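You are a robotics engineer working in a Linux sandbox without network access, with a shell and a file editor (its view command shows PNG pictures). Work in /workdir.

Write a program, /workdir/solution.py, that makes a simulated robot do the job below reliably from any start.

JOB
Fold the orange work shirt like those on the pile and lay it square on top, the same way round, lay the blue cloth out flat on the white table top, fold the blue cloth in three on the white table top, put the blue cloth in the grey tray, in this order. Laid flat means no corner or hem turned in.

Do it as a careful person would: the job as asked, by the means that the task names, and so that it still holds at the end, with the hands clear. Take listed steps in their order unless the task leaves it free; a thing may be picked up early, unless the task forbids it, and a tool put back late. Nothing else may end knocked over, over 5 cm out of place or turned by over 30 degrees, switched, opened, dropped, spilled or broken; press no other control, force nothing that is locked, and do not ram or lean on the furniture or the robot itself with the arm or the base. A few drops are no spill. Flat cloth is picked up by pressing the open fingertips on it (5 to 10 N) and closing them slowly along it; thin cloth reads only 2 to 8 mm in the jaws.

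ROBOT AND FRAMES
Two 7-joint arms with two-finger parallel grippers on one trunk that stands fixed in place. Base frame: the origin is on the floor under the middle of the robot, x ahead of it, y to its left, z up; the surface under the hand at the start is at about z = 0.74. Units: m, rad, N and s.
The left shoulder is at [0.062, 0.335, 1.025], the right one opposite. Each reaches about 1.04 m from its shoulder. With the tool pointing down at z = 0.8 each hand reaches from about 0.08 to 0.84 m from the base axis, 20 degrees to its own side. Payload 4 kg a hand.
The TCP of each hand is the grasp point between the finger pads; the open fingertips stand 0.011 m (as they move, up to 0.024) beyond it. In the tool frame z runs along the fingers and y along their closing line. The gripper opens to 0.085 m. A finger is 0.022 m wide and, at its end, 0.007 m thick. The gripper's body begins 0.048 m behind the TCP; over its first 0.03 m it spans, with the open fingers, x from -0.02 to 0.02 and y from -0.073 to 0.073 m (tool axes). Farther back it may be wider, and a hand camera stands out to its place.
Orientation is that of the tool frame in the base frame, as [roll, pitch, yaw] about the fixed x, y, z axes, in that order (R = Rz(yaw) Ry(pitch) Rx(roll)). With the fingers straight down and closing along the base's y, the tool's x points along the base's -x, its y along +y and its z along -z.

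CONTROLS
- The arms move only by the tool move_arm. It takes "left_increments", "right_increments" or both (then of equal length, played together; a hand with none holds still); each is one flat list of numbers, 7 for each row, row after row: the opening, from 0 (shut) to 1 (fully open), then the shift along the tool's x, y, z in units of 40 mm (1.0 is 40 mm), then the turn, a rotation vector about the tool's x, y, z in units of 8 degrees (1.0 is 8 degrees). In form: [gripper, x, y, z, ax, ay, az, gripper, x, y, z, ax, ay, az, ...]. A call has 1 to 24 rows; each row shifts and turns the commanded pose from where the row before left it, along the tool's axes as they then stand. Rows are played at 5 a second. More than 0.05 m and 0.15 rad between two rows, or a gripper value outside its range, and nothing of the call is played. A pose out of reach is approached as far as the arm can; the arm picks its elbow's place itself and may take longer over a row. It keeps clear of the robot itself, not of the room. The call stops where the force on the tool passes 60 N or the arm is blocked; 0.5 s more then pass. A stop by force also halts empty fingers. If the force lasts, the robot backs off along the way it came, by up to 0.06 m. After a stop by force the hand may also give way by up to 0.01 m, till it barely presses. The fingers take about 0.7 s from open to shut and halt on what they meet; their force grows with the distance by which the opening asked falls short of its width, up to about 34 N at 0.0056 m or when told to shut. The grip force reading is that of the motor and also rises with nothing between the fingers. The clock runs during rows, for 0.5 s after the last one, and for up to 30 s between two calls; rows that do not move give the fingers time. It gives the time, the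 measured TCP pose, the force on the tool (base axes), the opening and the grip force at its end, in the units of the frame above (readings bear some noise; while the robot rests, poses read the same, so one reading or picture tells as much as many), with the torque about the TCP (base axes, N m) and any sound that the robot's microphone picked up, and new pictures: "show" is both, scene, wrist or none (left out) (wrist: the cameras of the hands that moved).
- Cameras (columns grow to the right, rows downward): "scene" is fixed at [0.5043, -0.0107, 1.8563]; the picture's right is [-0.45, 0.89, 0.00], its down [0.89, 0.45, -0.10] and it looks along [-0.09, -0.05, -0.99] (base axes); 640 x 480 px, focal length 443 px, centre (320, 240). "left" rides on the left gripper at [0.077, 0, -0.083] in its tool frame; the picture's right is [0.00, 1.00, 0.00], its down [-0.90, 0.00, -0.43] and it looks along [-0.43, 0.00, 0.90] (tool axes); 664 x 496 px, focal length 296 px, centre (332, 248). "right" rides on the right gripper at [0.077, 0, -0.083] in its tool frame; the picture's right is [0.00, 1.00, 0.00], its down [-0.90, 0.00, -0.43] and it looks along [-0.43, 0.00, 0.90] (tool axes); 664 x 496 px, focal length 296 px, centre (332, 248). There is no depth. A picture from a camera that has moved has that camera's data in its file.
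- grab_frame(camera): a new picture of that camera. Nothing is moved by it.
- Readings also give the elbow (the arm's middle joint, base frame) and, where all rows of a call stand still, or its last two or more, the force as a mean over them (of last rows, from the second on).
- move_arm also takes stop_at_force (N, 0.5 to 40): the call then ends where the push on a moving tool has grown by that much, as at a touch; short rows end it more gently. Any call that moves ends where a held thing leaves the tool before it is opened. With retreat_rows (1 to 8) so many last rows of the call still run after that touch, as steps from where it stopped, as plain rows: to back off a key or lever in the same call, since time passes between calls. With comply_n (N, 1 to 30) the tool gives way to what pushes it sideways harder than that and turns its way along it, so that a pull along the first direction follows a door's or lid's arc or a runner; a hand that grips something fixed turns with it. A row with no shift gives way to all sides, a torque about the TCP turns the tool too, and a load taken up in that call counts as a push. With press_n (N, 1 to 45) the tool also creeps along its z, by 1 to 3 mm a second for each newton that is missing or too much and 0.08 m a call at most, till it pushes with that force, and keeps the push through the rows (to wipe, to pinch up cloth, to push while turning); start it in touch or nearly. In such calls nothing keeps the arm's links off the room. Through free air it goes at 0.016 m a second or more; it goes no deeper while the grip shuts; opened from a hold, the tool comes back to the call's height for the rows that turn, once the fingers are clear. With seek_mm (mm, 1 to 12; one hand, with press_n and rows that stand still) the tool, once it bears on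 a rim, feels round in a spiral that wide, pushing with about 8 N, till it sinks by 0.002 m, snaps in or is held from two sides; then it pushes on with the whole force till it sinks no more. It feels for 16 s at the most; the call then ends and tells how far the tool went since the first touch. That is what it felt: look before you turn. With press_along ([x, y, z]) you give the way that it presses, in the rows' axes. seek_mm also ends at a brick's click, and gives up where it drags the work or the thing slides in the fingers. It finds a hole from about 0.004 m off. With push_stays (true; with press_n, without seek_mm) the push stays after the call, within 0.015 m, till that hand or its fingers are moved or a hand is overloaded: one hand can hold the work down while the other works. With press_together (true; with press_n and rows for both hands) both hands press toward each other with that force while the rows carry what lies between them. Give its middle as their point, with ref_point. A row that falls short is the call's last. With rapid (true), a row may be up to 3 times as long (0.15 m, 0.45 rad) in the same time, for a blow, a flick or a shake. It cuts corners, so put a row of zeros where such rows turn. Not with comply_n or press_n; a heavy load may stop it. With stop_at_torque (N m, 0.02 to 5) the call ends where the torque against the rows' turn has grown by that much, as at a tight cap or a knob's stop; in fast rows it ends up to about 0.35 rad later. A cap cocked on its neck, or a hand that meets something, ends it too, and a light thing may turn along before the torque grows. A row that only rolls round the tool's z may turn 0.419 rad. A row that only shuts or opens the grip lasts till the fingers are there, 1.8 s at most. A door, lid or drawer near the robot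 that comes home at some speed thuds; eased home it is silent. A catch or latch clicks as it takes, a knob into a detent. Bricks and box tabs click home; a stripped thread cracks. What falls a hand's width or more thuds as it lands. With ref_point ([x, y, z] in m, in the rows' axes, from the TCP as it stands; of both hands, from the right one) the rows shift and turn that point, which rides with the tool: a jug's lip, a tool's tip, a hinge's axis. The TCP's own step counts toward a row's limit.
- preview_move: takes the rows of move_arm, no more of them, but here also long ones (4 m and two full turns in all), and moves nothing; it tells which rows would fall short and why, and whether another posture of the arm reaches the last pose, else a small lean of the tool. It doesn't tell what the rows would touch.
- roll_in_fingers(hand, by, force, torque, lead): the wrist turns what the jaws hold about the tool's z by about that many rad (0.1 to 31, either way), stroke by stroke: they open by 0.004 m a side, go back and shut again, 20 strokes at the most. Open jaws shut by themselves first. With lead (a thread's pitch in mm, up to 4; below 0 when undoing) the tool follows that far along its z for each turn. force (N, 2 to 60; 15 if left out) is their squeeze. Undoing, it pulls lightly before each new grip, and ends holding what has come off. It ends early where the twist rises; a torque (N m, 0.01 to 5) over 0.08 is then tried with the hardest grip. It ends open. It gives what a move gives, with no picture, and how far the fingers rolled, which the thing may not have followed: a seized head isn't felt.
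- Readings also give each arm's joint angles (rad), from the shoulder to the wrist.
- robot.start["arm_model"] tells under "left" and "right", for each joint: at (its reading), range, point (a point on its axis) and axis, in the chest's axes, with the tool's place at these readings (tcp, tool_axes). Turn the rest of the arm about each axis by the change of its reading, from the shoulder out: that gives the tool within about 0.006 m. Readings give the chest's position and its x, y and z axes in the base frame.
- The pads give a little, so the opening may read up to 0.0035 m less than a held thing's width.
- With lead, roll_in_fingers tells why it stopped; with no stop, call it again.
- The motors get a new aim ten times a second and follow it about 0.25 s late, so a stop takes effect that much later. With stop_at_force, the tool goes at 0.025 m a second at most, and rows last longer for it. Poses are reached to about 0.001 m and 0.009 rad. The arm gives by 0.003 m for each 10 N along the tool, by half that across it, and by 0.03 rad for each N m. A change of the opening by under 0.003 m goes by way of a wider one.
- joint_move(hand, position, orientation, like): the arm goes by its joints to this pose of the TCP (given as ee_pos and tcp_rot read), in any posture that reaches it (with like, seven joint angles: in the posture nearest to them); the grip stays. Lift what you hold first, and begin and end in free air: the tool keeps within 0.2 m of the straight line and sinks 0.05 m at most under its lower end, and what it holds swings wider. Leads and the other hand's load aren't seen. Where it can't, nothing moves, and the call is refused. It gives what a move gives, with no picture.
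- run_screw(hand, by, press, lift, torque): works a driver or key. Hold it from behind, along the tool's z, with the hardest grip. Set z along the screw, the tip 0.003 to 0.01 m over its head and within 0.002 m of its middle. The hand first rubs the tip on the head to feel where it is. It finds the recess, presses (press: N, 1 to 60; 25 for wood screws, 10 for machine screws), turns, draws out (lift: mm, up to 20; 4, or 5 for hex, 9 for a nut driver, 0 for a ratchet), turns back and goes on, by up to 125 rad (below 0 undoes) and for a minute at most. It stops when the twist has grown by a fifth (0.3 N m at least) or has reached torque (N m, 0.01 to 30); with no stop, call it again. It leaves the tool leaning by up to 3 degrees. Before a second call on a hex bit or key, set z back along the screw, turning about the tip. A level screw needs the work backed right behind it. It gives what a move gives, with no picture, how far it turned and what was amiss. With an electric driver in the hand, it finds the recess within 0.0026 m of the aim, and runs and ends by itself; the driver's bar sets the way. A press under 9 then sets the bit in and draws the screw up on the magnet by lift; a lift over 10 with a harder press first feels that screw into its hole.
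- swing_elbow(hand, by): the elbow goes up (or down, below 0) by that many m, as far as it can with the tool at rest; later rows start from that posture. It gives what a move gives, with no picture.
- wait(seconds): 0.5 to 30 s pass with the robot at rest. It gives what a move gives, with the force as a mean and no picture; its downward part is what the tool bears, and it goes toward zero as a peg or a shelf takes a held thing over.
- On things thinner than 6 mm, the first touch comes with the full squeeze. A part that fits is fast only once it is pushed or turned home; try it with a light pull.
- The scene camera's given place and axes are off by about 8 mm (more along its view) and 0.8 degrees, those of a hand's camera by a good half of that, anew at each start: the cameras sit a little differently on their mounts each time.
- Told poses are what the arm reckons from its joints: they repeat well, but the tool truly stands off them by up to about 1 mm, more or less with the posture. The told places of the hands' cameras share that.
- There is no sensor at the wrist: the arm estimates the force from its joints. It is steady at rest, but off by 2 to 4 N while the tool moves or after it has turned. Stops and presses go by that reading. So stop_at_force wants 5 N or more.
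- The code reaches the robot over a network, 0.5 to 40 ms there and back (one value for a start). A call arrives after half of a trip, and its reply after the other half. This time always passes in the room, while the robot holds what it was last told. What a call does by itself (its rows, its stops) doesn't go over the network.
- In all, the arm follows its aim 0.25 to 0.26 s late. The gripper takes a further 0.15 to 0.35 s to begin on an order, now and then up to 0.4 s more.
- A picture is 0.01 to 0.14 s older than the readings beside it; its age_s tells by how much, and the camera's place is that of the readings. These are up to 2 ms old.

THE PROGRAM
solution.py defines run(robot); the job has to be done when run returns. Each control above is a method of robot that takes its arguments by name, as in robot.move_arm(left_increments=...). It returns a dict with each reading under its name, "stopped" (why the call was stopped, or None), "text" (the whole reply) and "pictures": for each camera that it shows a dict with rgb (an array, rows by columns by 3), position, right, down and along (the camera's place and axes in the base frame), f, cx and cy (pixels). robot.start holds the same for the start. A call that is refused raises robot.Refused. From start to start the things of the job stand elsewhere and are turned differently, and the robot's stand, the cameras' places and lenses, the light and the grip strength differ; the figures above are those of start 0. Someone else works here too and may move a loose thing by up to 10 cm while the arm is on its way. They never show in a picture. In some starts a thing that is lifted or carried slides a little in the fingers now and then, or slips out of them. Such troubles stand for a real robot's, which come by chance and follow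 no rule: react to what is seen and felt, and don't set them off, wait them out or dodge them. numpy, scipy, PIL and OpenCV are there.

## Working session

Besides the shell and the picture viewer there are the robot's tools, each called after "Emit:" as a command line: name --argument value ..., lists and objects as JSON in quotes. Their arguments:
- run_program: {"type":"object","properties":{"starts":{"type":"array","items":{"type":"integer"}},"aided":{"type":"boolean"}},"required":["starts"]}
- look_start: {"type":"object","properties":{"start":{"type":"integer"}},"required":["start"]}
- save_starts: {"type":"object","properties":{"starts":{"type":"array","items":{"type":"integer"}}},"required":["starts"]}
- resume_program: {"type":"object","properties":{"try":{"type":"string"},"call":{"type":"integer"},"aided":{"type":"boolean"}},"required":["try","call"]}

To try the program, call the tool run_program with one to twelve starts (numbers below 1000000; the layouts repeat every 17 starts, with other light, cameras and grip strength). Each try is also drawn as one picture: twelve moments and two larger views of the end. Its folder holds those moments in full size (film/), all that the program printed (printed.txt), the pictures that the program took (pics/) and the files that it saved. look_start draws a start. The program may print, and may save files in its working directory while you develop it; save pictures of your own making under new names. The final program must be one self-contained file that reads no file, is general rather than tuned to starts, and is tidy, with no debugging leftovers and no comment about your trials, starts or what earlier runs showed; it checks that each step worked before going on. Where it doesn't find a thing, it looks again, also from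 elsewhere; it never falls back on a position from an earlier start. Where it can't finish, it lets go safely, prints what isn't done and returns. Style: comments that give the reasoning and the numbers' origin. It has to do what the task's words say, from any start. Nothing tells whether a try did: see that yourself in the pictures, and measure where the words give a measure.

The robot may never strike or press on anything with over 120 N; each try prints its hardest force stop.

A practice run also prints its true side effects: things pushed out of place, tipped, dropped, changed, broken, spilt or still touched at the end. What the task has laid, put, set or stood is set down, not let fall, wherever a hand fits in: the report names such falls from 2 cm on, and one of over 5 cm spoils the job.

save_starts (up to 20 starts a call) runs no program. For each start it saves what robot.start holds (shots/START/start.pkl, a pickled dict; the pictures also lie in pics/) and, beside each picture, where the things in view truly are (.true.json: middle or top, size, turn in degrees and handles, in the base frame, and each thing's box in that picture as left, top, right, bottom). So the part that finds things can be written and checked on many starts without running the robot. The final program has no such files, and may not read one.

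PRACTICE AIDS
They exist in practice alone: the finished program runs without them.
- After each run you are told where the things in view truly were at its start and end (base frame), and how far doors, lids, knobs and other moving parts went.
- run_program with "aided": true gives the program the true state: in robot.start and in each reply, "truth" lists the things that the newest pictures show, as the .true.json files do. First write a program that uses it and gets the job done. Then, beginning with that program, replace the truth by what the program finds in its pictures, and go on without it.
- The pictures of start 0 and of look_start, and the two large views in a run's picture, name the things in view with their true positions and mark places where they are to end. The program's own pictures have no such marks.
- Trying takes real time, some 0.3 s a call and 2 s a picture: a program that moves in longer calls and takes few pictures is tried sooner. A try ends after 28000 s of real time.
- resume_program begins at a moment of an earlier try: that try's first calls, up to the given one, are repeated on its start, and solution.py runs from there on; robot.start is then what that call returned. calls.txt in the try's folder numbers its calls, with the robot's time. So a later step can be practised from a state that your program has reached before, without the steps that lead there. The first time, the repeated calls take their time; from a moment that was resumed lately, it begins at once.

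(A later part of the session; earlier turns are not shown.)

View /workdir/tmp/m.jpg

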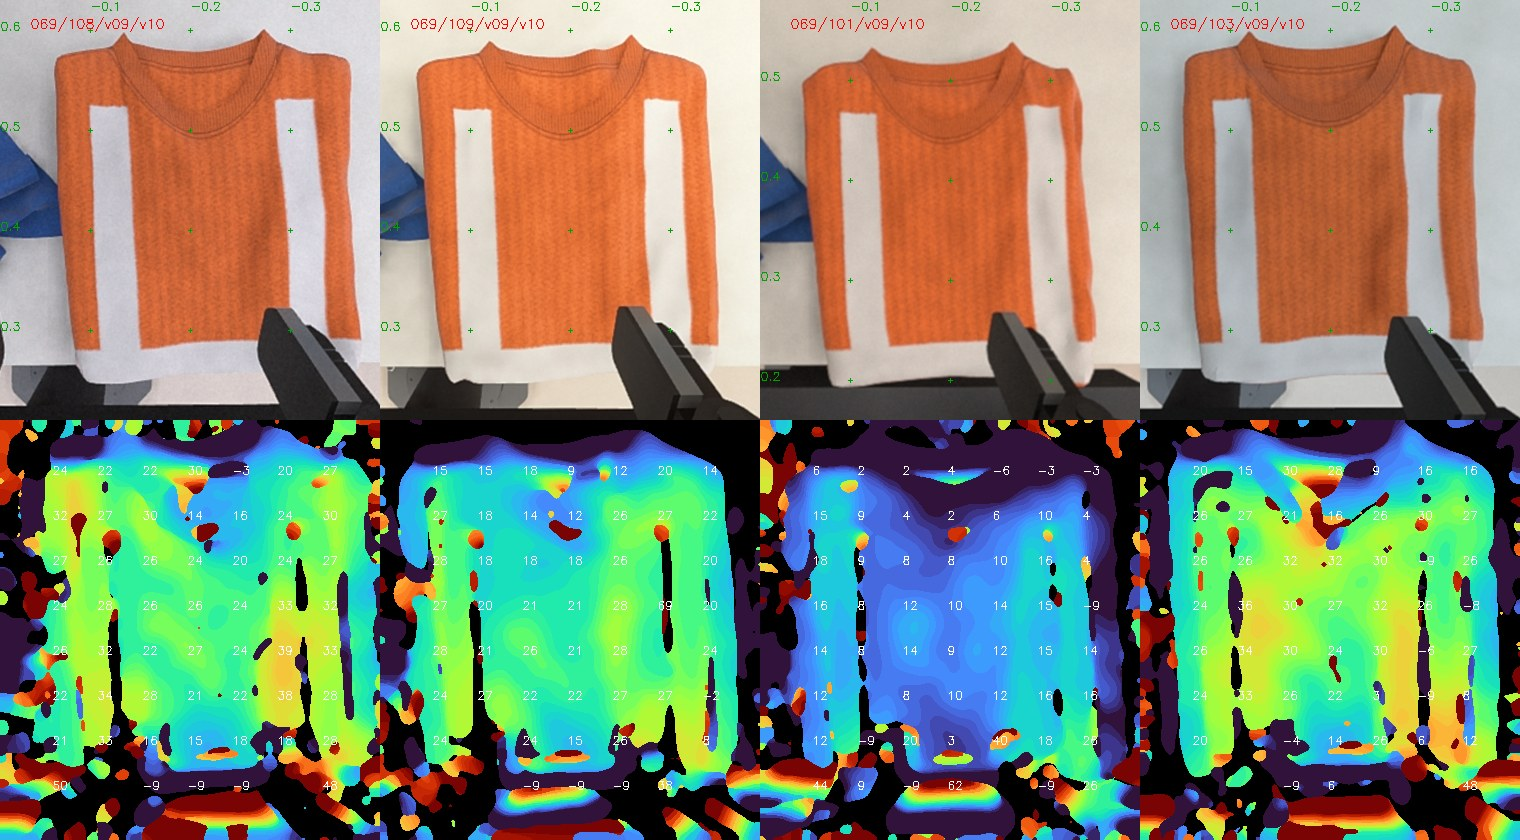

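```bash
cd /workdir; cat build.sh; wc -l src/m*.py; cat src/m1_arms.py
```

```text
#!/bin/bash
# build.sh [variant file]: development build; build.sh final: the program alone
cd /workdir
if [ "$1" = final ]; then cat src/m[1-9]_*.py > solution.py; else cat src/m[1-9]_*.py src/sig.py $1 src/dev.py > solution.py; fi
python -c "import ast;ast.parse(open('/workdir/solution.py').read())"
  321 src/m1_arms.py
  202 src/m2_eyes.py
  257 src/m3_shirt.py
  459 src/m4_cloth.py
 1239 total
"""Fold the work shirt onto its pile, then spread the blue cloth, fold it in three and put it in the tray.

Cloth only folds neatly when it is held at two points, and a folded shirt falls open when it is
carried. The pile, though, stands where only the right hand reaches. So the pile is slid in front
of the robot, the shirt is folded on top of it with both hands, and the pile is slid back.

All places come from the hand cameras, whose pictures are laid out on level planes. Lengths are in
m and angles in rad, in the base frame.
"""
import itertools

import cv2
import numpy as np
from scipy import ndimage
from scipy.spatial.transform import Rotation

LEFT, RIGHT = 'left', 'right'
X, Y, Z = np.eye(3)
QUARTER = np.pi / 2
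TABLE = 0.74                    # height of the table top, from the task


class Trouble(Exception):
    """A step went wrong; the message says how."""


# ---------------------------------------------------------------- geometry

def unit(v):
    return v / (np.linalg.norm(v) + 1e-12)


def heading(angle):
    return np.array([np.cos(angle), np.sin(angle), 0.0])


def bearing(v):
    return float(np.arctan2(v[1], v[0]))


def wrap(angle, period=2 * np.pi):
    return (angle + period / 2) % period - period / 2


def turn(axis, angle):
    return Rotation.from_rotvec(axis * angle).as_matrix()


def point(xy, height=0.0):
    """The point so high above the table at xy."""
    return np.array([xy[0], xy[1], TABLE + height])


class Place:
    """An origin on the table with a direction: `along` runs that way and `across` to its left."""

    def __init__(self, origin, yaw):
        self.origin, self.yaw = point(origin), yaw
        self.along, self.across = heading(yaw), heading(yaw + QUARTER)

    def at(self, along, across=0.0, height=0.0):
        return self.origin + along * self.along + across * self.across + height * Z

    def local(self, points):
        return (np.asarray(points)[..., :2] - self.origin[:2]) @ np.array([self.along[:2], self.across[:2]]).T


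# ---------------------------------------------------------------- arms

# From the arm model: the wrist lies 0.31 behind the TCP and can be 0.245 to 0.735 from the shoulder.
SHOULDER = {LEFT: np.array([0.06, 0.33, 1.025]), RIGHT: np.array([0.06, -0.33, 1.025])}
SPAN = (0.28, 0.715)
TIP = 0.023                     # shut fingertips beyond the TCP; all targets below are for this point
WRIST = 0.31 + TIP
JAW = 0.085
CAMERA = np.array([0.077, 0.0, -0.083 - TIP])   # hand camera, from the fingertips, in tool axes
CAMERA_TILT = 0.445             # between its view and the fingers
ELBOW_UP = [0, 0.5, 0, 1.3, 0, 1.2, 0]          # a posture with the wrist roll in mid-range
PRESS = 8                       # N, the middle of what the task gives for picking up cloth
SMOOTH = 7                      # N, enough to take the cloth along when it is smoothed
SHORT = 'a hand could not reach its place'
EMPTY = 0.0008                  # shut jaws read 0; two thicknesses of cloth read about 0.002


def tool(yaw=0.0, ahead=0.0, left=0.0):
    """Fingers down with the camera on the side `yaw`, then tipped to point ahead and to the left."""
    return turn(X, left) @ turn(-Y, ahead) @ turn(Z, yaw) @ np.diag([1.0, -1.0, -1.0])


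def within_reach(hand, tip, rot, level=False):
    """Lean the tool as little as the arm's reach needs; with `level`, both fingertips stay equally high."""
    axes = [rot[:, 1]] if level else []
    for axis in axes + [unit(np.cross(Z, tip - SHOULDER[hand]))]:
        for lean in np.arange(0, 0.95 if axes and axis is axes[0] else 1.5, 0.02):
            for sign in (1, -1):
                leant = turn(axis, sign * lean) @ rot
                if SPAN[0] <= np.linalg.norm(tip - WRIST * leant[:, 2] - SHOULDER[hand]) <= SPAN[1]:
                    return leant
    return rot


def pose(hand, tip, rot, grip=None):
    return tip, within_reach(hand, tip, rot), grip


def easy_yaw(hand, yaw, *moments):
    """Of the two ways round for a grip, the one that keeps the wrist roll farthest from its stops.

    The roll is in mid-range when the camera faces away from the shoulder. Each moment is a place
    and the turn that the hand will have made there.
    """
    return min((yaw, yaw + np.pi), key=lambda y: max(
        abs(wrap(y + by - bearing(tip - SHOULDER[hand]))) for tip, by in moments))


def other(hand):
    return LEFT if hand == RIGHT else RIGHT


class Arms:
    """Moves the two hands through way points (fingertip place, tool axes, opening; None keeps it)."""

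    def __init__(self, robot):
        self.robot = robot
        self.now = dict(robot.start)
        self.grip = {hand: min(1.0, self.gap(hand) / JAW) for hand in SHOULDER}

    def rot(self, hand):
        return Rotation.from_euler('xyz', self.now[hand + '_tcp_rot']).as_matrix()

    def tip(self, hand):
        return np.array(self.now[hand + '_ee_pos']) + TIP * self.rot(hand)[:, 2]

    def gap(self, hand):
        return self.now[hand + '_opening']

    def rows(self, hand, poses):
        """The poses as increments in the tool's axes, each held under the limit for a row."""
        rot = self.rot(hand)
        tcp = self.tip(hand) - TIP * rot[:, 2]
        rows = []
        for tip, goal, grip in poses:
            shift = rot.T @ (tip - TIP * goal[:, 2] - tcp)
            twist = Rotation.from_matrix(rot.T @ goal).as_rotvec()
            shift *= min(1.0, 0.0495 / (np.linalg.norm(shift) + 1e-9))
            twist *= min(1.0, 0.148 / (np.linalg.norm(twist) + 1e-9))
            rows += [np.clip(grip, 0, 1), *shift / 0.04, *twist / np.radians(8)]
            tcp, rot = tcp + rot @ shift, rot @ turn(twist, 1.0)
        return [float(value) for value in rows]

    def play(self, paths, **options):
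        """Play one pose a row, in calls of 24 rows at most. Returns why it stopped, or None."""
        count, first = len(next(iter(paths.values()))), 0
        while first < count:
            calls = -(-(count - first) // 24)
            last = first + -(-(count - first) // calls)
            rows = {hand + '_increments': self.rows(hand, path[first:last]) for hand, path in paths.items()}
            reply = self.robot.move_arm(**rows, **options)
            self.now.update(reply)
            self.grip.update({hand: path[last - 1][2] for hand, path in paths.items()})
            misses = np.max([[np.linalg.norm(self.tip(hand) - tip) for tip, _, _ in path[first:last]]
                             for hand, path in paths.items()], axis=0)
            if reply['stopped']:
                # Cloth that was let go while pressed is only reported as lost when the open hand lifts.
                if 'held thing' not in reply['stopped'] or any(path[first][2] == 0 for path in paths.values()):
                    return reply['stopped']
                last = first + 1 + int(np.argmin(misses[:-1])) if len(misses) > 1 else last
            elif misses[-1] > 0.015 and 'out of reach' in reply['text']:
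                return SHORT
            first = last
        return None

    def attempt(self, ways, step=0.045, **options):
        """Take each hand along its way points; the legs of the two hands last equally long."""
        start = {hand: (self.tip(hand), self.rot(hand), self.grip[hand]) for hand in ways}
        paths = {hand: [] for hand in ways}
        for leg in range(max(map(len, ways.values()))):
            end = {hand: tuple(old if new is None else new
                               for old, new in zip(start[hand], way[min(leg, len(way) - 1)]))
                   for hand, way in ways.items()}
            twist = {hand: Rotation.from_matrix(start[hand][1].T @ end[hand][1]).as_rotvec() for hand in ways}
            count = int(np.ceil(max(max(np.linalg.norm(end[hand][0] - start[hand][0]) / step,
                                        np.linalg.norm(twist[hand]) / 0.14, 1) for hand in ways) - 0.01))
            for hand in ways:
                (tip, rot, grip), (to_tip, _, to_grip) = start[hand], end[hand]
                paths[hand] += [(tip + s * (to_tip - tip), rot @ turn(twist[hand], s), grip + s * (to_grip - grip))
                                for s in np.arange(1, count + 1) / count]
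            start = end
        return self.play(paths, **options)

    def move(self, ways, step=0.045):
        why = self.attempt(ways, step)
        if why:
            raise Trouble(why)

    def raised(self, hand, height=0.14):
        """The way point straight above the hand, clear of everything on the table."""
        tip = self.tip(hand)
        return pose(hand, point(tip, max(height, tip[2] - TABLE)), self.rot(hand))

    def aside(self, hand):
        """A way point on the hand's own side, out of the other arm's way."""
        side = 1 if hand == LEFT else -1
        return point((0.45, side * 0.42), 0.22), tool(), None

    def stand_aside(self, hand):
        if np.linalg.norm(self.tip(hand) - self.aside(hand)[0]) > 0.05:
            self.move({hand: [self.raised(hand), self.aside(hand)]})

    def unwind(self, hand, tip, rot):
        """Go to a pose by the joints, to start from a known posture."""
        tcp = tip - TIP * rot[:, 2]
        try:
            self.now.update(self.robot.joint_move(
                hand=hand, position=[float(v) for v in tcp],
                orientation=[float(v) for v in Rotation.from_matrix(rot).as_euler('xyz')], like=ELBOW_UP))
        except self.robot.Refused:
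            self.attempt({hand: [self.raised(hand), (tip, rot, None)]})

    def approach(self, ways):
        """Come down to where work begins. A shoulder may come out mirrored on that way, and would then
        soon wind up to its stop; so that hand goes up, takes a known posture and comes down again."""
        self.move(ways)
        for hand, way in ways.items():
            if self.now[hand + '_joint angles'][1] < -0.3:
                up = self.raised(hand, 0.2)
                self.move({hand: [up]})
                self.unwind(hand, *up[:2])
                self.move({hand: way[-2:]})

    def picture(self, hand):
        return self.robot.grab_frame(camera=hand)['pictures'][hand]

    def look(self, hand, xy, height=0.48):
        """A picture from straight above xy, with the fingers open and the other hand aside."""
        rot = tool(0, CAMERA_TILT)
        goal = pose(hand, point(xy, height) - rot @ CAMERA, rot, 1.0)
        ways = {hand: [self.raised(hand), goal, goal]}
        spare = other(hand)
        if np.linalg.norm((self.tip(spare) - goal[0])[:2]) < 0.5:
            ways[spare] = [self.raised(spare), self.aside(spare)]
            if abs(self.tip(LEFT)[1] - self.tip(RIGHT)[1]) < 0.2:
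                # One hand stands behind the other, so the spare one has to leave first.
                out = self.raised(spare)[0] + 0.2 * Y * np.sign(SHOULDER[spare][1])
                ways[spare].insert(1, pose(spare, out, self.rot(spare)))
                ways[hand].insert(1, ways[hand][0])
        why = self.attempt(ways)
        if why and why != SHORT:
            raise Trouble(why)
        # Near the upright the shoulder can wind up toward its stop at 3.05. High up is the place to undo that.
        if why or abs(self.now[hand + '_joint angles'][0]) > 2.0:
            self.unwind(hand, *goal[:2])
        return self.picture(hand)

    def pinch(self, spots, opening, toward=None, lead=None):
        """Press the open fingertips on the cloth at each (place, tool axes) and shut them along it.

        The finger on the side `toward` stays put, so the cloth on that side is not dragged. The hand
        `lead` takes its place first, for spots where one arm lies across the other.
        """
        ways = {}
        for hand, (tip, rot) in spots.items():
            # A leaning finger is 0.022 wide and the fingers are apart, so a corner of one touches first.
            lowest = 0.011 * abs(rot[2, 0]) + JAW / 2 * opening * abs(rot[2, 1])
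            above = pose(hand, tip + 0.08 * Z, rot, opening)
            ways[hand] = [self.raised(hand, 0.1), above, (tip + (lowest + 0.012) * Z, rot, opening),
                          (tip + (lowest + 0.005) * Z, rot, opening)]
            if lead:
                beside = pose(hand, tip + 0.1 * Z + 0.2 * Y * np.sign(SHOULDER[hand][1]), rot, opening)
                ways[hand].insert(1, above if hand == lead else beside)
        self.approach(ways)
        self.stroke(toward or dict.fromkeys(spots, 0 * Z), opening, 0.0, PRESS)

    def stroke(self, toward, first, last, force):
        """Press down and slowly change the opening, while the finger on the side `toward` stays put."""
        downs = [self.rot(hand).T @ -Z for hand in toward]
        if downs[0] @ downs[-1] < 0.97:
            # One call presses only one way in the tools' axes, so hands that lean differently take turns.
            for hand in toward:
                self.stroke({hand: toward[hand]}, first, last, force)
            return
        steps = int(abs(last - first) * JAW / 0.005)
        grips = [first] * 6 + list(np.linspace(first, last, steps + 1)[1:]) + [last]
        why = self.play({hand: [(self.tip(hand) + (first - grip) * JAW / 2 * way, self.rot(hand), grip) for grip in grips]
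                         for hand, way in toward.items()},
                        press_n=force, press_along=[float(v) for v in unit(sum(downs))])
        if why:
            raise Trouble(why)

    def smooth(self, toward, opening):
        """Let go by undoing the pinch: opened along the cloth, the fingers draw its ridge flat again."""
        self.stroke(toward, 0.0, opening, SMOOTH)

    def wipe(self, hand, way):
        """Press the shut fingertips on the cloth and draw it along the (place, tool yaw) way points."""
        tip, rot, _ = pose(hand, point(way[0][0]), tool(way[0][1]))
        lowest = 0.011 * (abs(rot[2, 0]) + abs(rot[2, 1]))
        self.approach({hand: [self.raised(hand, 0.1)]
                       + [(tip + height * Z, rot, 0.0) for height in (0.07, lowest + 0.012, lowest + 0.005)]})
        why = self.attempt({hand: [(None, None, None)] * 6}, press_n=PRESS)
        height = self.tip(hand)[2] - TABLE
        why = why or self.attempt({hand: [pose(hand, point(xy, height), tool(yaw)) for xy, yaw in way[1:]]}, press_n=PRESS)
        if why:
            raise Trouble(why)

    def release(self, hands, opening=0.4):
        self.move({hand: [(None, None, opening)] * 2 for hand in hands})

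    def let_go(self):
        """Set down whatever the hands still hold, open them and lift them clear."""
        holding = [hand for hand in SHOULDER if self.grip[hand] == 0 and self.holds([hand])]
        if holding:
            self.attempt({hand: [pose(hand, point(self.tip(hand), 0.015), self.rot(hand))] for hand in holding},
                         0.02, stop_at_force=10)
        self.attempt({hand: [(None, None, max(0.5, self.grip[hand]))] * 2 for hand in SHOULDER})
        self.attempt({hand: [self.raised(hand)] for hand in SHOULDER})

    def holds(self, hands):
        return all(self.gap(hand) > EMPTY for hand in hands)
```

```bash
cd /workdir; cat src/m2_eyes.py
```

```text
# ---------------------------------------------------------------- seeing

CELL = 0.0015                   # about one pixel of a hand camera 0.45 above the table
CORNER = np.array([0.1, -1.2])  # the map covers all that the hands can reach
MAP_SHAPE = (700, 1300)


def cells_to_xy(cells):
    return CORNER + CELL * np.asarray(cells, float)


def disc(radius):
    size = 2 * int(round(radius / CELL)) + 1
    return cv2.getStructuringElement(cv2.MORPH_ELLIPSE, (size, size))


def patches(mask, least):
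    """The connected parts of a mask with at least that area, largest first."""
    labels, _ = ndimage.label(mask)
    areas = np.bincount(labels.ravel())[1:] * CELL ** 2
    return [labels == k + 1 for k in np.argsort(-areas) if areas[k] >= least]


def spread_of(mask):
    """The places of a mask's cells."""
    return cells_to_xy(np.argwhere(mask))


class View:
    """A hand camera's picture laid out on the level plane `height` above the table."""

    def __init__(self, picture, height=0.002):
        rgb = cv2.GaussianBlur(picture['rgb'].astype(np.float32), (0, 0), 0.7)
        # The table is the commonest bright, pale thing in any picture: it gives the light's colour.
        value = rgb.mean(2)
        pale = np.ptp(rgb, axis=2) < 0.25 * value
        bright = pale & (value >= np.percentile(value[pale] if pale.any() else value, 60))
        rgb /= np.median(rgb[bright], axis=0) if bright.any() else 200.0

        rows, columns = np.ogrid[:MAP_SHAPE[0], :MAP_SHAPE[1]]
        offset = point(CORNER, height) - np.asarray(picture['position'])
        right, down, depth = ((offset @ axis + CELL * (rows * axis[0] + columns * axis[1])).astype(np.float32)
                              for axis in (np.asarray(picture[key]) for key in ('right', 'down', 'along')))
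        right, down = right / np.maximum(depth, 0.01), down / np.maximum(depth, 0.01)
        u, v = picture['cx'] + picture['f'] * right - 0.5, picture['cy'] + picture['f'] * down - 0.5
        self.rgb = cv2.remap(rgb, u.astype(np.float32), v.astype(np.float32), cv2.INTER_LINEAR)
        self.value = self.rgb.mean(2)
        # The gripper is the only black thing in the lower part of its own camera's picture.
        gripper = cv2.dilate(((down > 0.15) & (self.rgb.max(2) < 0.3)).astype(np.uint8), disc(0.005)) > 0
        inside = (u > 1) & (u < rgb.shape[1] - 2) & (v > 1) & (v < rgb.shape[0] - 2) & (depth > 0.05)
        self.seen = inside & ~gripper

        # Red less blue, over the sum, is about 0.4 on the shirt, -0.3 on the cloth and under 0.1 on
        # table, tray and floor. The blue of the furniture is greener: its green lies nearer its blue.
        red, green, blue = np.moveaxis(self.rgb, 2, 0)
        warmth = (red - blue) / (3 * self.value + 0.05)
        self.orange = inside & (warmth > 0.2) & (red > 1.25 * green)
        self.blue = inside & (warmth < -0.11) & (green - red < 0.56 * (blue - red))
        self.pale = self.seen & (np.abs(warmth) < 0.08)

    def sample(self, mask, place, along, across):
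        """A mask on a grid in a place's own axes."""
        a, b = np.meshgrid(along, across, indexing='ij')
        xy = place.origin[:2] + a[..., None] * place.along[:2] + b[..., None] * place.across[:2]
        return ndimage.map_coordinates(mask, np.moveaxis((xy - CORNER) / CELL, 2, 0), order=0)


def steady_line(s, t):
    """Slope and offset of t over s, unmoved by a minority of stray points."""
    half = len(s) // 2
    slope = np.median((t[-half:] - t[:half]) / (s[-half:] - s[:half]))
    return slope, np.median(t - slope * s)


# Both the loose shirt and those on the pile show an orange chest panel, 0.145 wide, between two
# white braces and above a white band. The middle of its lower edge is their landmark.
PANEL_WIDTH = 0.145


def find_panel(view, guess):
    """The chest panel near the guessed landmark, as a Place that points to the collar; or None."""
    along, across = np.arange(-0.15, 0.3, CELL), np.arange(-0.22, 0.22, CELL)
    for _ in range(2):
        orange = view.sample(view.orange, guess, along, across)
        pale = view.sample(view.pale, guess, along, across)
        middles = []
        for row, s in enumerate(along):
            edges = np.flatnonzero(np.diff(np.r_[0, orange[row], 0]))
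            for first, last in zip(edges[::2], edges[1::2]):
                framed = 8 <= first and last < len(across) - 8 and pale[row, first - 8] and pale[row, last + 7]
                if framed and abs((last - first) * CELL - PANEL_WIDTH) < 0.025:
                    middles.append((s, (across[first] + across[last - 1]) / 2))
        if len(middles) * CELL < 0.08:
            return None
        s, t = np.array(middles).T
        slope, offset = steady_line(s, t)
        s = s[np.abs(t - slope * s - offset) < 0.01]
        if len(s) * CELL < 0.08:
            return None
        # From well inside the panel, go down the shirt to where the band begins.
        inside = np.searchsorted(along, np.percentile(s, 25))
        columns = np.abs(across - offset - slope * along[inside]) < 0.05
        lower = along[inside] - CELL * np.median(np.argmin(orange[inside::-1, columns], axis=0))
        guess = Place(guess.at(lower, offset + slope * lower), guess.yaw + np.arctan(slope))
    return guess


def outline_of(mask):
    """A patch's outline as points 1 mm apart, anticlockwise seen from above."""
    contours, _ = cv2.findContours(mask.astype(np.uint8), cv2.RETR_EXTERNAL, cv2.CHAIN_APPROX_NONE)
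    line = cells_to_xy(max(contours, key=len)[:, 0, ::-1])
    line = ndimage.gaussian_filter1d(line, 1.2, axis=0, mode='wrap')
    if cv2.contourArea(line.astype(np.float32), oriented=True) < 0:
        line = line[::-1]
    line = np.vstack([line, line[:1]])
    length = np.r_[0, np.cumsum(np.linalg.norm(np.diff(line, axis=0), axis=1))]
    steps = np.arange(0, length[-1], 0.001)
    return np.column_stack([np.interp(steps, length, line[:, k]) for k in (0, 1)])


class Corner:
    """A point where an outline turns outward, with the directions of the edges after and before it."""

    def __init__(self, outline, index):
        fits = []
        for side in (1, -1):
            run = outline[(index + side * np.arange(6, 32)) % len(outline)]
            middle = run.mean(0)
            _, spreads, axes = np.linalg.svd(run - middle)
            fits.append((middle, axes[0] * np.sign(axes[0] @ (run[-1] - run[0])), spreads[1] / np.sqrt(len(run))))
        (p, after, bow_after), (q, before, bow_before) = fits
        self.after, self.before = np.r_[after, 0], np.r_[before, 0]
        self.inward = unit(self.after + self.before)
        self.angle = np.arccos(np.clip(after @ before, -1, 1))
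        meet = p + after * np.linalg.lstsq(np.column_stack([after, -before]), q - p, rcond=None)[0][0]
        blunt = np.linalg.norm(meet - outline[index])
        self.tip = point(meet if blunt < 0.006 else outline[index])
        # How far the shorter of its two edges runs straight.
        rays = [Place(self.tip, bearing(edge)).local(outline).T for edge in (after, before)]
        self.straight = 0.001 * min(np.sum((along > 0) & (np.abs(across) < 0.1 * along + 0.003)) for along, across in rays)
        # A cut corner is square and sharp with straight edges; a fold's is none of these. Under 2 is a sure one.
        self.doubt = abs(self.angle - QUARTER) / 0.25 + blunt / 0.003 + (bow_after + bow_before) / 0.002


def find_corners(outline):
    ahead, behind = np.roll(outline, -20, axis=0) - outline, np.roll(outline, 20, axis=0) - outline
    opening = np.arctan2(ahead[:, 0] * behind[:, 1] - ahead[:, 1] * behind[:, 0], (ahead * behind).sum(1)) % (2 * np.pi)
    sharpest = (opening == ndimage.minimum_filter1d(opening, 41, mode='wrap')) & (opening < 2.3)
    return [Corner(outline, index) for index in np.flatnonzero(sharpest)]


def find_cloth(view):
    """The blue cloth's patch: the largest one of its colour that lies mostly on white or grey; or None."""
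    blue = cv2.morphologyEx(view.blue.astype(np.uint8), cv2.MORPH_CLOSE, disc(0.003))
    for patch in patches(cv2.morphologyEx(blue, cv2.MORPH_OPEN, disc(0.002)), 0.004):
        patch = ndimage.binary_fill_holes(patch)
        ring = (cv2.dilate(patch.astype(np.uint8), disc(0.02)) > 0) & ~patch & view.seen
        if ring.any() and np.mean(view.pale[ring] & (view.value[ring] > 0.25)) > 0.5:
            return patch
    return None


TRAY_SIZE, TRAY_HEIGHT = (0.33, 0.15), 0.035    # outside, measured in the pictures
TRAY_SHOWS = 0.09               # the match below is 0.12 to 0.25 on the tray, 0.07 at most on the cloth, 0 on the table


def find_tray(pictures, xy, radius):
    """The tray's Place (along its length) within that radius of xy, and how well it shows.

    It may stand at the very edge of the table, against a grey floor, so its outline is matched as a
    whole: grey just inside the rim, white just outside it.
    """
    shrink = 3
    shades, foreign, count = 0.0, 0.0, 0.0
    for picture in pictures:
        view = View(picture, TRAY_HEIGHT)
        neutral = view.pale & (view.value > 0.3)
        shades = shades + neutral * (np.clip(view.value, 0.6, 0.95) - 0.78)
        foreign = foreign + (view.seen & ~neutral & ~view.blue)
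        count = count + (view.seen & ~view.blue)
    shades, foreign = (cv2.resize((layer / np.maximum(count, 1)).astype(np.float32), None, fx=1 / shrink,
                                  fy=1 / shrink, interpolation=cv2.INTER_AREA) for layer in (shades, foreign))
    grid = np.moveaxis(np.mgrid[-48:49, -48:49], 0, 2) * CELL * shrink

    middles = cells_to_xy(shrink * np.moveaxis(np.indices(shades.shape), 0, 2) + (shrink - 1) / 2)
    near = np.linalg.norm(middles - np.asarray(xy)[:2], axis=2) < radius

    def match(yaw):
        outside = (np.abs(Place((0, 0), yaw).local(grid)) - np.array(TRAY_SIZE) / 2).max(2)
        white = np.clip(1 - np.abs(outside - 0.008) / 0.01, 0, 1)
        grey = np.clip(1 - np.abs(outside + 0.008) / 0.01, 0, 1)
        floor = (outside < 0) / np.sum(outside < 0)
        score = (cv2.filter2D(shades, -1, white / white.sum() - grey / grey.sum(), borderType=cv2.BORDER_CONSTANT)
                 - 0.3 * cv2.filter2D(foreign, -1, floor, borderType=cv2.BORDER_CONSTANT))
        cell = np.unravel_index(np.argmax(np.where(near, score, -1)), score.shape)
        return float(score[cell]), yaw, cell

    _, rough, _ = max(match(yaw) for yaw in np.radians(np.arange(0, 180, 6)))
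    score, yaw, cell = max(match(rough + by) for by in np.radians(np.arange(-4, 5)))
    return Place(middles[cell], yaw), score
```

```bash
cd /workdir; sed -n 1,330p src/m3_shirt.py
```

```text
# ---------------------------------------------------------------- the shirt

# The pile and the shirt, measured in the pictures, in the axes of their landmark.
PILE_HEIGHT = 0.039
PILE_HALF = 0.141               # half its width
PILE_NEAR, PILE_FAR = -0.031, 0.311
PILE_MIDDLE = 0.164             # the middle of its weight, along its length
SLEEVE_END = 0.372              # from the middle of the flat shirt
HALF_FOLD = -0.039              # a cross fold here, less what its rounding takes, gives the pile's length
HANG = 0.365                    # length of the shirt that hangs from that fold, below the fingertips
HOLD = 0.2                      # it hangs flat from two points this far from its middle
BENCH_Y = -0.2                  # where the pile is worked on: the left hand just reaches its right edge
SIDE_GRIPS = {LEFT: 0.005, RIGHT: 0.226}    # along a side fold: near the cross fold, and just short of the hem
RIDGE = 0.85                    # opening for that pinch; a narrower one hardly catches the lower two of the four layers
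GATHER = RIDGE * JAW / 2        # it draws in this much cloth from each side
FOUR_LAYERS = 0.005             # the upper two alone read less than this in the jaws
# For each side fold: how far from the shirt's middle it is pinched, and how far from the pile's it is let go.
# Both fingers must stand on the pile, so the left fold is pinched too far in and laid too far out. The right
# fold then draws the front across, and the left one rolls into its place. Let go, a ridge falls 0.019 outward.
SIDE_FOLDS = {1: (0.121, 0.143), -1: (0.148, PILE_HALF - 0.019)}


def orange_things(view):
    """The orange patches that could be shirts, largest first, as the places of their cells."""
    mask = cv2.morphologyEx(view.orange.astype(np.uint8), cv2.MORPH_OPEN, disc(0.003))
    return [spread_of(patch) for patch in patches(mask, 0.012)]


def locate(arms, guess, height, middle, what):
    """Look for a shirt's landmark from above its middle; if it is not there, look around."""
    for shift in ((0, 0), (0.06, -0.1), (0.06, 0.1), (-0.06, 0)):
        near = Place(guess.at(*shift), guess.yaw)
        view = View(arms.look(RIGHT, near.at(middle)), height)
        place = find_panel(view, near)
        if place is not None and np.abs(near.local(place.origin)).max() > 0.06:
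            view = View(arms.look(RIGHT, place.at(middle)), height)
            place = find_panel(view, place)
        if place is not None:
            return place, view
    raise Trouble(what + ' is not to be seen')


def survey(arms):
    """Rough places of the loose shirt and of the pile, from high above the right half of the table."""
    picture = arms.picture(RIGHT)
    for xy in ((0.5, -0.55), (0.5, -0.25), None):
        things = orange_things(View(picture, 0.02))
        if len(things) > 1:
            shirt = things[0]
            pile = max(things[1:], key=lambda cells: np.abs(cells[:, 1].mean() - shirt[:, 1].mean()))
            # Both collars show above the fingers, so the landmarks are reckoned from them.
            return [Place((cells[:, 0].max() - PILE_FAR - 0.02, (cells[:, 1].min() + cells[:, 1].max()) / 2), 0.0)
                    for cells in (shirt, pile)]
        if xy:
            picture = arms.look(RIGHT, xy, 0.55)
    raise Trouble('the shirt and its pile are not both to be seen')


def crosswise(hand, yaw, lean=0.0):
    """A grip that shuts along the shirt. The left hand leans in, as it has to reach far to the right."""
    return turn(heading(yaw), -0.6 if hand == LEFT else lean) @ tool(yaw - QUARTER)


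def take_crosswise(arms, line, half_span, opening):
    """Pinch the shirt at two points of a line across it, once more where a hand gets nothing."""
    hands = {LEFT: half_span, RIGHT: -half_span}
    for _ in range(3):
        spots = {hand: line.at(0, across) for hand, across in hands.items()}
        arms.pinch({hand: (tip, within_reach(hand, tip, crosswise(hand, line.yaw), level=True))
                    for hand, tip in spots.items()}, opening)
        hands = {hand: across for hand, across in hands.items() if not arms.holds([hand])}
        if not hands:
            return
        arms.release(hands, opening)
        opening += 0.15
    raise Trouble('the fingers get no hold of the shirt')


def carry_crosswise(arms, half_span, way, lean=0.0):
    """Take the held line through (Place, along, height) way points."""
    arms.move({hand: [pose(hand, place.at(along, side * half_span, height), crosswise(hand, place.yaw, lean))
                      for place, along, height in way] for hand, side in ((LEFT, 1), (RIGHT, -1))}, step=0.035)
    if not arms.holds([LEFT, RIGHT]):
        raise Trouble('the shirt slipped from the fingers')


def clear_the_front(arms, shirt, pile):
    """Lift the shirt at its cross fold and set it down behind the lane that the pile will take."""
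    line = Place(shirt.at(HALF_FOLD), shirt.yaw)
    take_crosswise(arms, line, HOLD, 0.5)
    rest = Place((pile.at(PILE_FAR)[0] + 0.09, min(line.origin[1], BENCH_Y - 0.03)), 0.0)
    # Up until the hem is off the table; the slack is dropped behind, and the last 0.16 laid flat.
    carry_crosswise(arms, HOLD, [(line, 0.08, 0.2), (rest, 0.16, 0.33)])
    carry_crosswise(arms, HOLD, [(rest, 0.16, 0.17), (rest, 0.03, 0.035), (rest, 0, 0.015)])
    arms.release([LEFT, RIGHT])
    return rest


def push_pile(arms, pile, goal):
    """Slide the pile sideways until its landmark is at the goal, with the two open fingers abreast."""
    side = -np.sign(goal.origin[1] - pile.origin[1])

    def finger(place, gap, height):
        # Fully open, the fingers are 0.012 shorter. A lean of 0.1 keeps the knuckles off a shirt on the pile.
        tip = place.at(PILE_MIDDLE, side * (PILE_HALF + 0.011 + gap), height - 0.012)
        return tip, within_reach(RIGHT, tip, tool(place.yaw - QUARTER, left=-0.1 * (side > 0)), level=True), 1.0

    arms.approach({RIGHT: [arms.raised(RIGHT), finger(pile, 0.022, 0.14), finger(pile, 0.022, 0.1)]})
    # Should the pile have been moved under the hand, a touch ends this move and it is looked at again.
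    if arms.attempt({RIGHT: [finger(pile, 0.022, 0.03)]}, stop_at_force=10):
        return
    # The lowest shirt is 0.02 thick, and fingers that meet it above its middle ride up on it. They
    # stay just high enough to pass over flat cloth, and meet it slowly.
    low = 0.0045
    if not arms.attempt({RIGHT: [finger(pile, 0.022, low), finger(pile, -0.02, low)]}, 0.01):
        arms.attempt({RIGHT: [finger(goal, 0, low), finger(goal, 0.02, low)]}, 0.025)


def slide_pile(arms, pile, goal, height):
    """Push the pile, whose top is at that height, until it is seen at the goal; returns where it then is."""
    for _ in range(4):
        push_pile(arms, pile, goal)
        side = -np.sign(goal.origin[1] - pile.origin[1])
        beside = Place((pile.origin[0], arms.tip(RIGHT)[1] - side * (PILE_HALF + 0.03)), goal.yaw)
        pile, _ = locate(arms, beside, height, 0.14, 'the pile')
        if abs(goal.local(pile.origin)[1]) < 0.025:
            return pile
    raise Trouble('the pile would not slide')


def find_fold_edge(view, guess, pile):
    """The middle of the half-folded shirt's near edge."""
    cells = spread_of(cv2.morphologyEx(view.orange.astype(np.uint8), cv2.MORPH_OPEN, disc(0.003)))
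    along, across = pile.local(cells).T
    local = guess.local(cells[(along > PILE_FAR + 0.045) | (np.abs(across) > PILE_HALF + 0.03)])
    local = local[(np.abs(local[:, 0]) < 0.12) & (np.abs(local[:, 1]) < 0.4)]
    # The middle of that edge is white like the table, but its two ends are orange.
    ends = []
    for side in (1, -1):
        half = local[side * local[:, 1] > PILE_HALF + 0.03]
        if len(half) < 200:
            raise Trouble('an end of the cross fold is not to be seen')
        edge = np.percentile(half[:, 0], 0.5)
        ends.append(guess.at(edge, side * np.percentile(side * half[half[:, 0] < edge + 0.04, 1], 98)))
    return Place((ends[0] + ends[1]) / 2, bearing(ends[0] - ends[1]) - QUARTER)


def lay_on_pile(arms, edge, pile):
    """Let the shirt hang from its cross fold and lay it on the pile, collar first, front up."""
    take_crosswise(arms, Place(edge.at(0.012), edge.yaw), HOLD, 0.55)
    # The pinch has gathered 0.035 of the length, which falls toward the robot when it is let go. A little to
    # the right, the left fold line comes to lie well on the pile.
    end = Place(pile.at(HALF_FOLD + 0.035, -0.016), pile.yaw)
    top = PILE_HEIGHT + HANG
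    carry_crosswise(arms, HOLD, [(edge, 0.08, 0.2), (edge, 0.08, top + 0.03), (end, HANG, top + 0.03)])
    # Down at 45 degrees the cloth is laid without being dragged. The right hand leans to keep off its shoulder.
    carry_crosswise(arms, HOLD, [(end, HANG, top), (end, HANG - 0.04, top - 0.025),
                                 (end, 0.05, PILE_HEIGHT + 0.05), (end, 0, PILE_HEIGHT + 0.02)], lean=0.6)
    arms.release([LEFT, RIGHT])


def take_all_layers(arms, spots, rot):
    """Pinch the half-folded shirt on the pile at two spots, and lift it a little.

    Where the lower layers are caught by the very fingertips, they slip out on that lift, and would lie
    in a lump under the fold. That hand sets down and pinches again, a little wider.
    """
    arms.pinch({hand: (tip, rot) for hand, tip in spots.items()}, RIDGE, lead=RIGHT)
    for tries_left in (3, 2, 1, 0):
        if all(arms.gap(hand) > FOUR_LAYERS for hand in spots) or not tries_left:
            arms.move({hand: [(tip + 0.07 * Z, rot, None)] for hand, tip in spots.items()}, step=0.02)
            if all(arms.gap(hand) > FOUR_LAYERS for hand in spots) or not tries_left:
                return
            arms.move({hand: [(tip + 0.012 * Z, rot, None)] for hand, tip in spots.items()}, step=0.02)
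        weak = [hand for hand in spots if arms.gap(hand) <= FOUR_LAYERS]
        arms.release(weak, RIDGE + 0.08)
        arms.stroke(dict.fromkeys(weak, 0 * Z), RIDGE + 0.08, 0.0, PRESS + 2)


def fold_side(arms, shirt, pile, side):
    """Fold one side under (side 1 is the left): lift the fold line until the sleeve hangs free, carry
    it inward over the pile and lay it back down, so that the sleeve ends up beneath the front."""
    line, release = SIDE_FOLDS[side]
    starts = {hand: shirt.at(along, side * line, PILE_HEIGHT) for hand, along in SIDE_GRIPS.items()}
    # The right fold draws the left one about 0.006 toward the robot, so that is laid as much ahead.
    ends = {hand: pile.at(along + 0.006 * (side > 0), side * release, PILE_HEIGHT) for hand, along in SIDE_GRIPS.items()}
    # Both hands lean so that the left wrist, under the right arm, keeps 0.27 ahead of the shoulders.
    rot = turn(Z, pile.yaw) @ tool(0, -np.arcsin(np.clip((0.33 - starts[LEFT][0]) / WRIST, 0, 0.5)))
    take_all_layers(arms, starts, rot)
    # The hanging sleeve flares 0.06 outward, and set straight down it would curl under. So it is carried
    # past its place, lowered until its end touches, and dragged. The second one comes to lie on the first.
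    sleeve = SLEEVE_END - line - GATHER
    touch = sleeve - 0.02 + 0.012 * (side < 0)
    way = [(0.09, 0.12, 0.7), (sleeve + 0.025, touch + 0.04, 1), (sleeve + 0.095, touch + 0.03, 1),
           (sleeve + 0.095, touch, 1), (sleeve - 0.02, touch - 0.006, 1), (0.045, 0.04, 0.5), (0, 0.015, 0.3)]
    if not arms.holds(ends):
        way = [(0.03, 0.03, 0)]
    # Lifted, the wrists lean apart to let the arms pass each other.
    apart = {LEFT: -0.6 if side > 0 else -0.3, RIGHT: 0.3}
    arms.move({hand: [(tip - side * inward * pile.across + height * Z, turn(X, apart[hand] * lean) @ rot, None)
                      for inward, height, lean in way] for hand, tip in ends.items()}, step=0.03)
    arms.holds(ends)  #DEV
    arms.release(ends, 0.35)


def pat_flat(arms, pile):
    """Press down the middle of the folded shirt, where the sleeves lie loosely on each other."""
    arms.stand_aside(LEFT)
    for along in (0.17, 0.11, 0.05):
        above, on = (pose(RIGHT, pile.at(along, 0, PILE_HEIGHT + height), tool(pile.yaw), 0.5) for height in (0.08, 0.03))
        arms.approach({RIGHT: [arms.raised(RIGHT, PILE_HEIGHT + 0.08), above, on]})
        arms.attempt({RIGHT: [(None, None, None)] * 8}, press_n=12)


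def overhang(view, pile):
    """How far the shirt reaches beyond the pile's left (1) and right (-1) edge, and beyond its far one (0)."""
    along, across = pile.local(orange_things(view)[0]).T
    return {side: np.percentile(side * across, 99.9) - PILE_HALF if side else np.percentile(along, 99.9) - PILE_FAR
            for side in (1, -1, 0)}


def fold_on_pile(arms, edge, pile):
    """Lay the half-folded shirt on the pile and fold both sides under; a side that still hangs out is folded again."""
    lay_on_pile(arms, edge, pile)
    shirt, view = locate(arms, pile, PILE_HEIGHT + 0.008, 0.14, 'the shirt')
    # Each fold raises the front by its layers. The left one lies 0.02 out until the right one is made.
    for side, height, allowed in ((1, 0.016, 0.055), (-1, 0.028, 0.03)):
        for _ in range(3):
            fold_side(arms, shirt, pile, side)
            shirt, view = locate(arms, pile, PILE_HEIGHT + height, 0.14, 'the shirt')
            if overhang(view, pile)[side] < allowed:
                break
    # The task's 0.025, and 0.005 for the camera.
    if max(*map(abs, overhang(view, pile).values()), *np.abs(pile.local(shirt.origin))) > 0.03:
        raise Trouble('the shirt does not lie square on the pile')
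    pat_flat(arms, pile)


def do_shirt(arms):
    """Fold the shirt onto its pile; returns the pile's Place."""
    shirt, pile = survey(arms)
    shirt, _ = locate(arms, shirt, 0.004, 0.08, 'the shirt')
    edge = clear_the_front(arms, shirt, pile)
    home, _ = locate(arms, pile, PILE_HEIGHT, 0.14, 'the pile')
    pile = slide_pile(arms, home, Place((home.origin[0], BENCH_Y), 0.0), PILE_HEIGHT)
    try:
        fold_on_pile(arms, find_fold_edge(View(arms.picture(RIGHT), 0.008), edge, pile), pile)
    except Trouble:
        # The pile goes back in any case.
        arms.let_go()
        arms.stand_aside(LEFT)
        push_pile(arms, pile, home)
        raise
    slide_pile(arms, pile, home, PILE_HEIGHT + 0.028)
    return home
```

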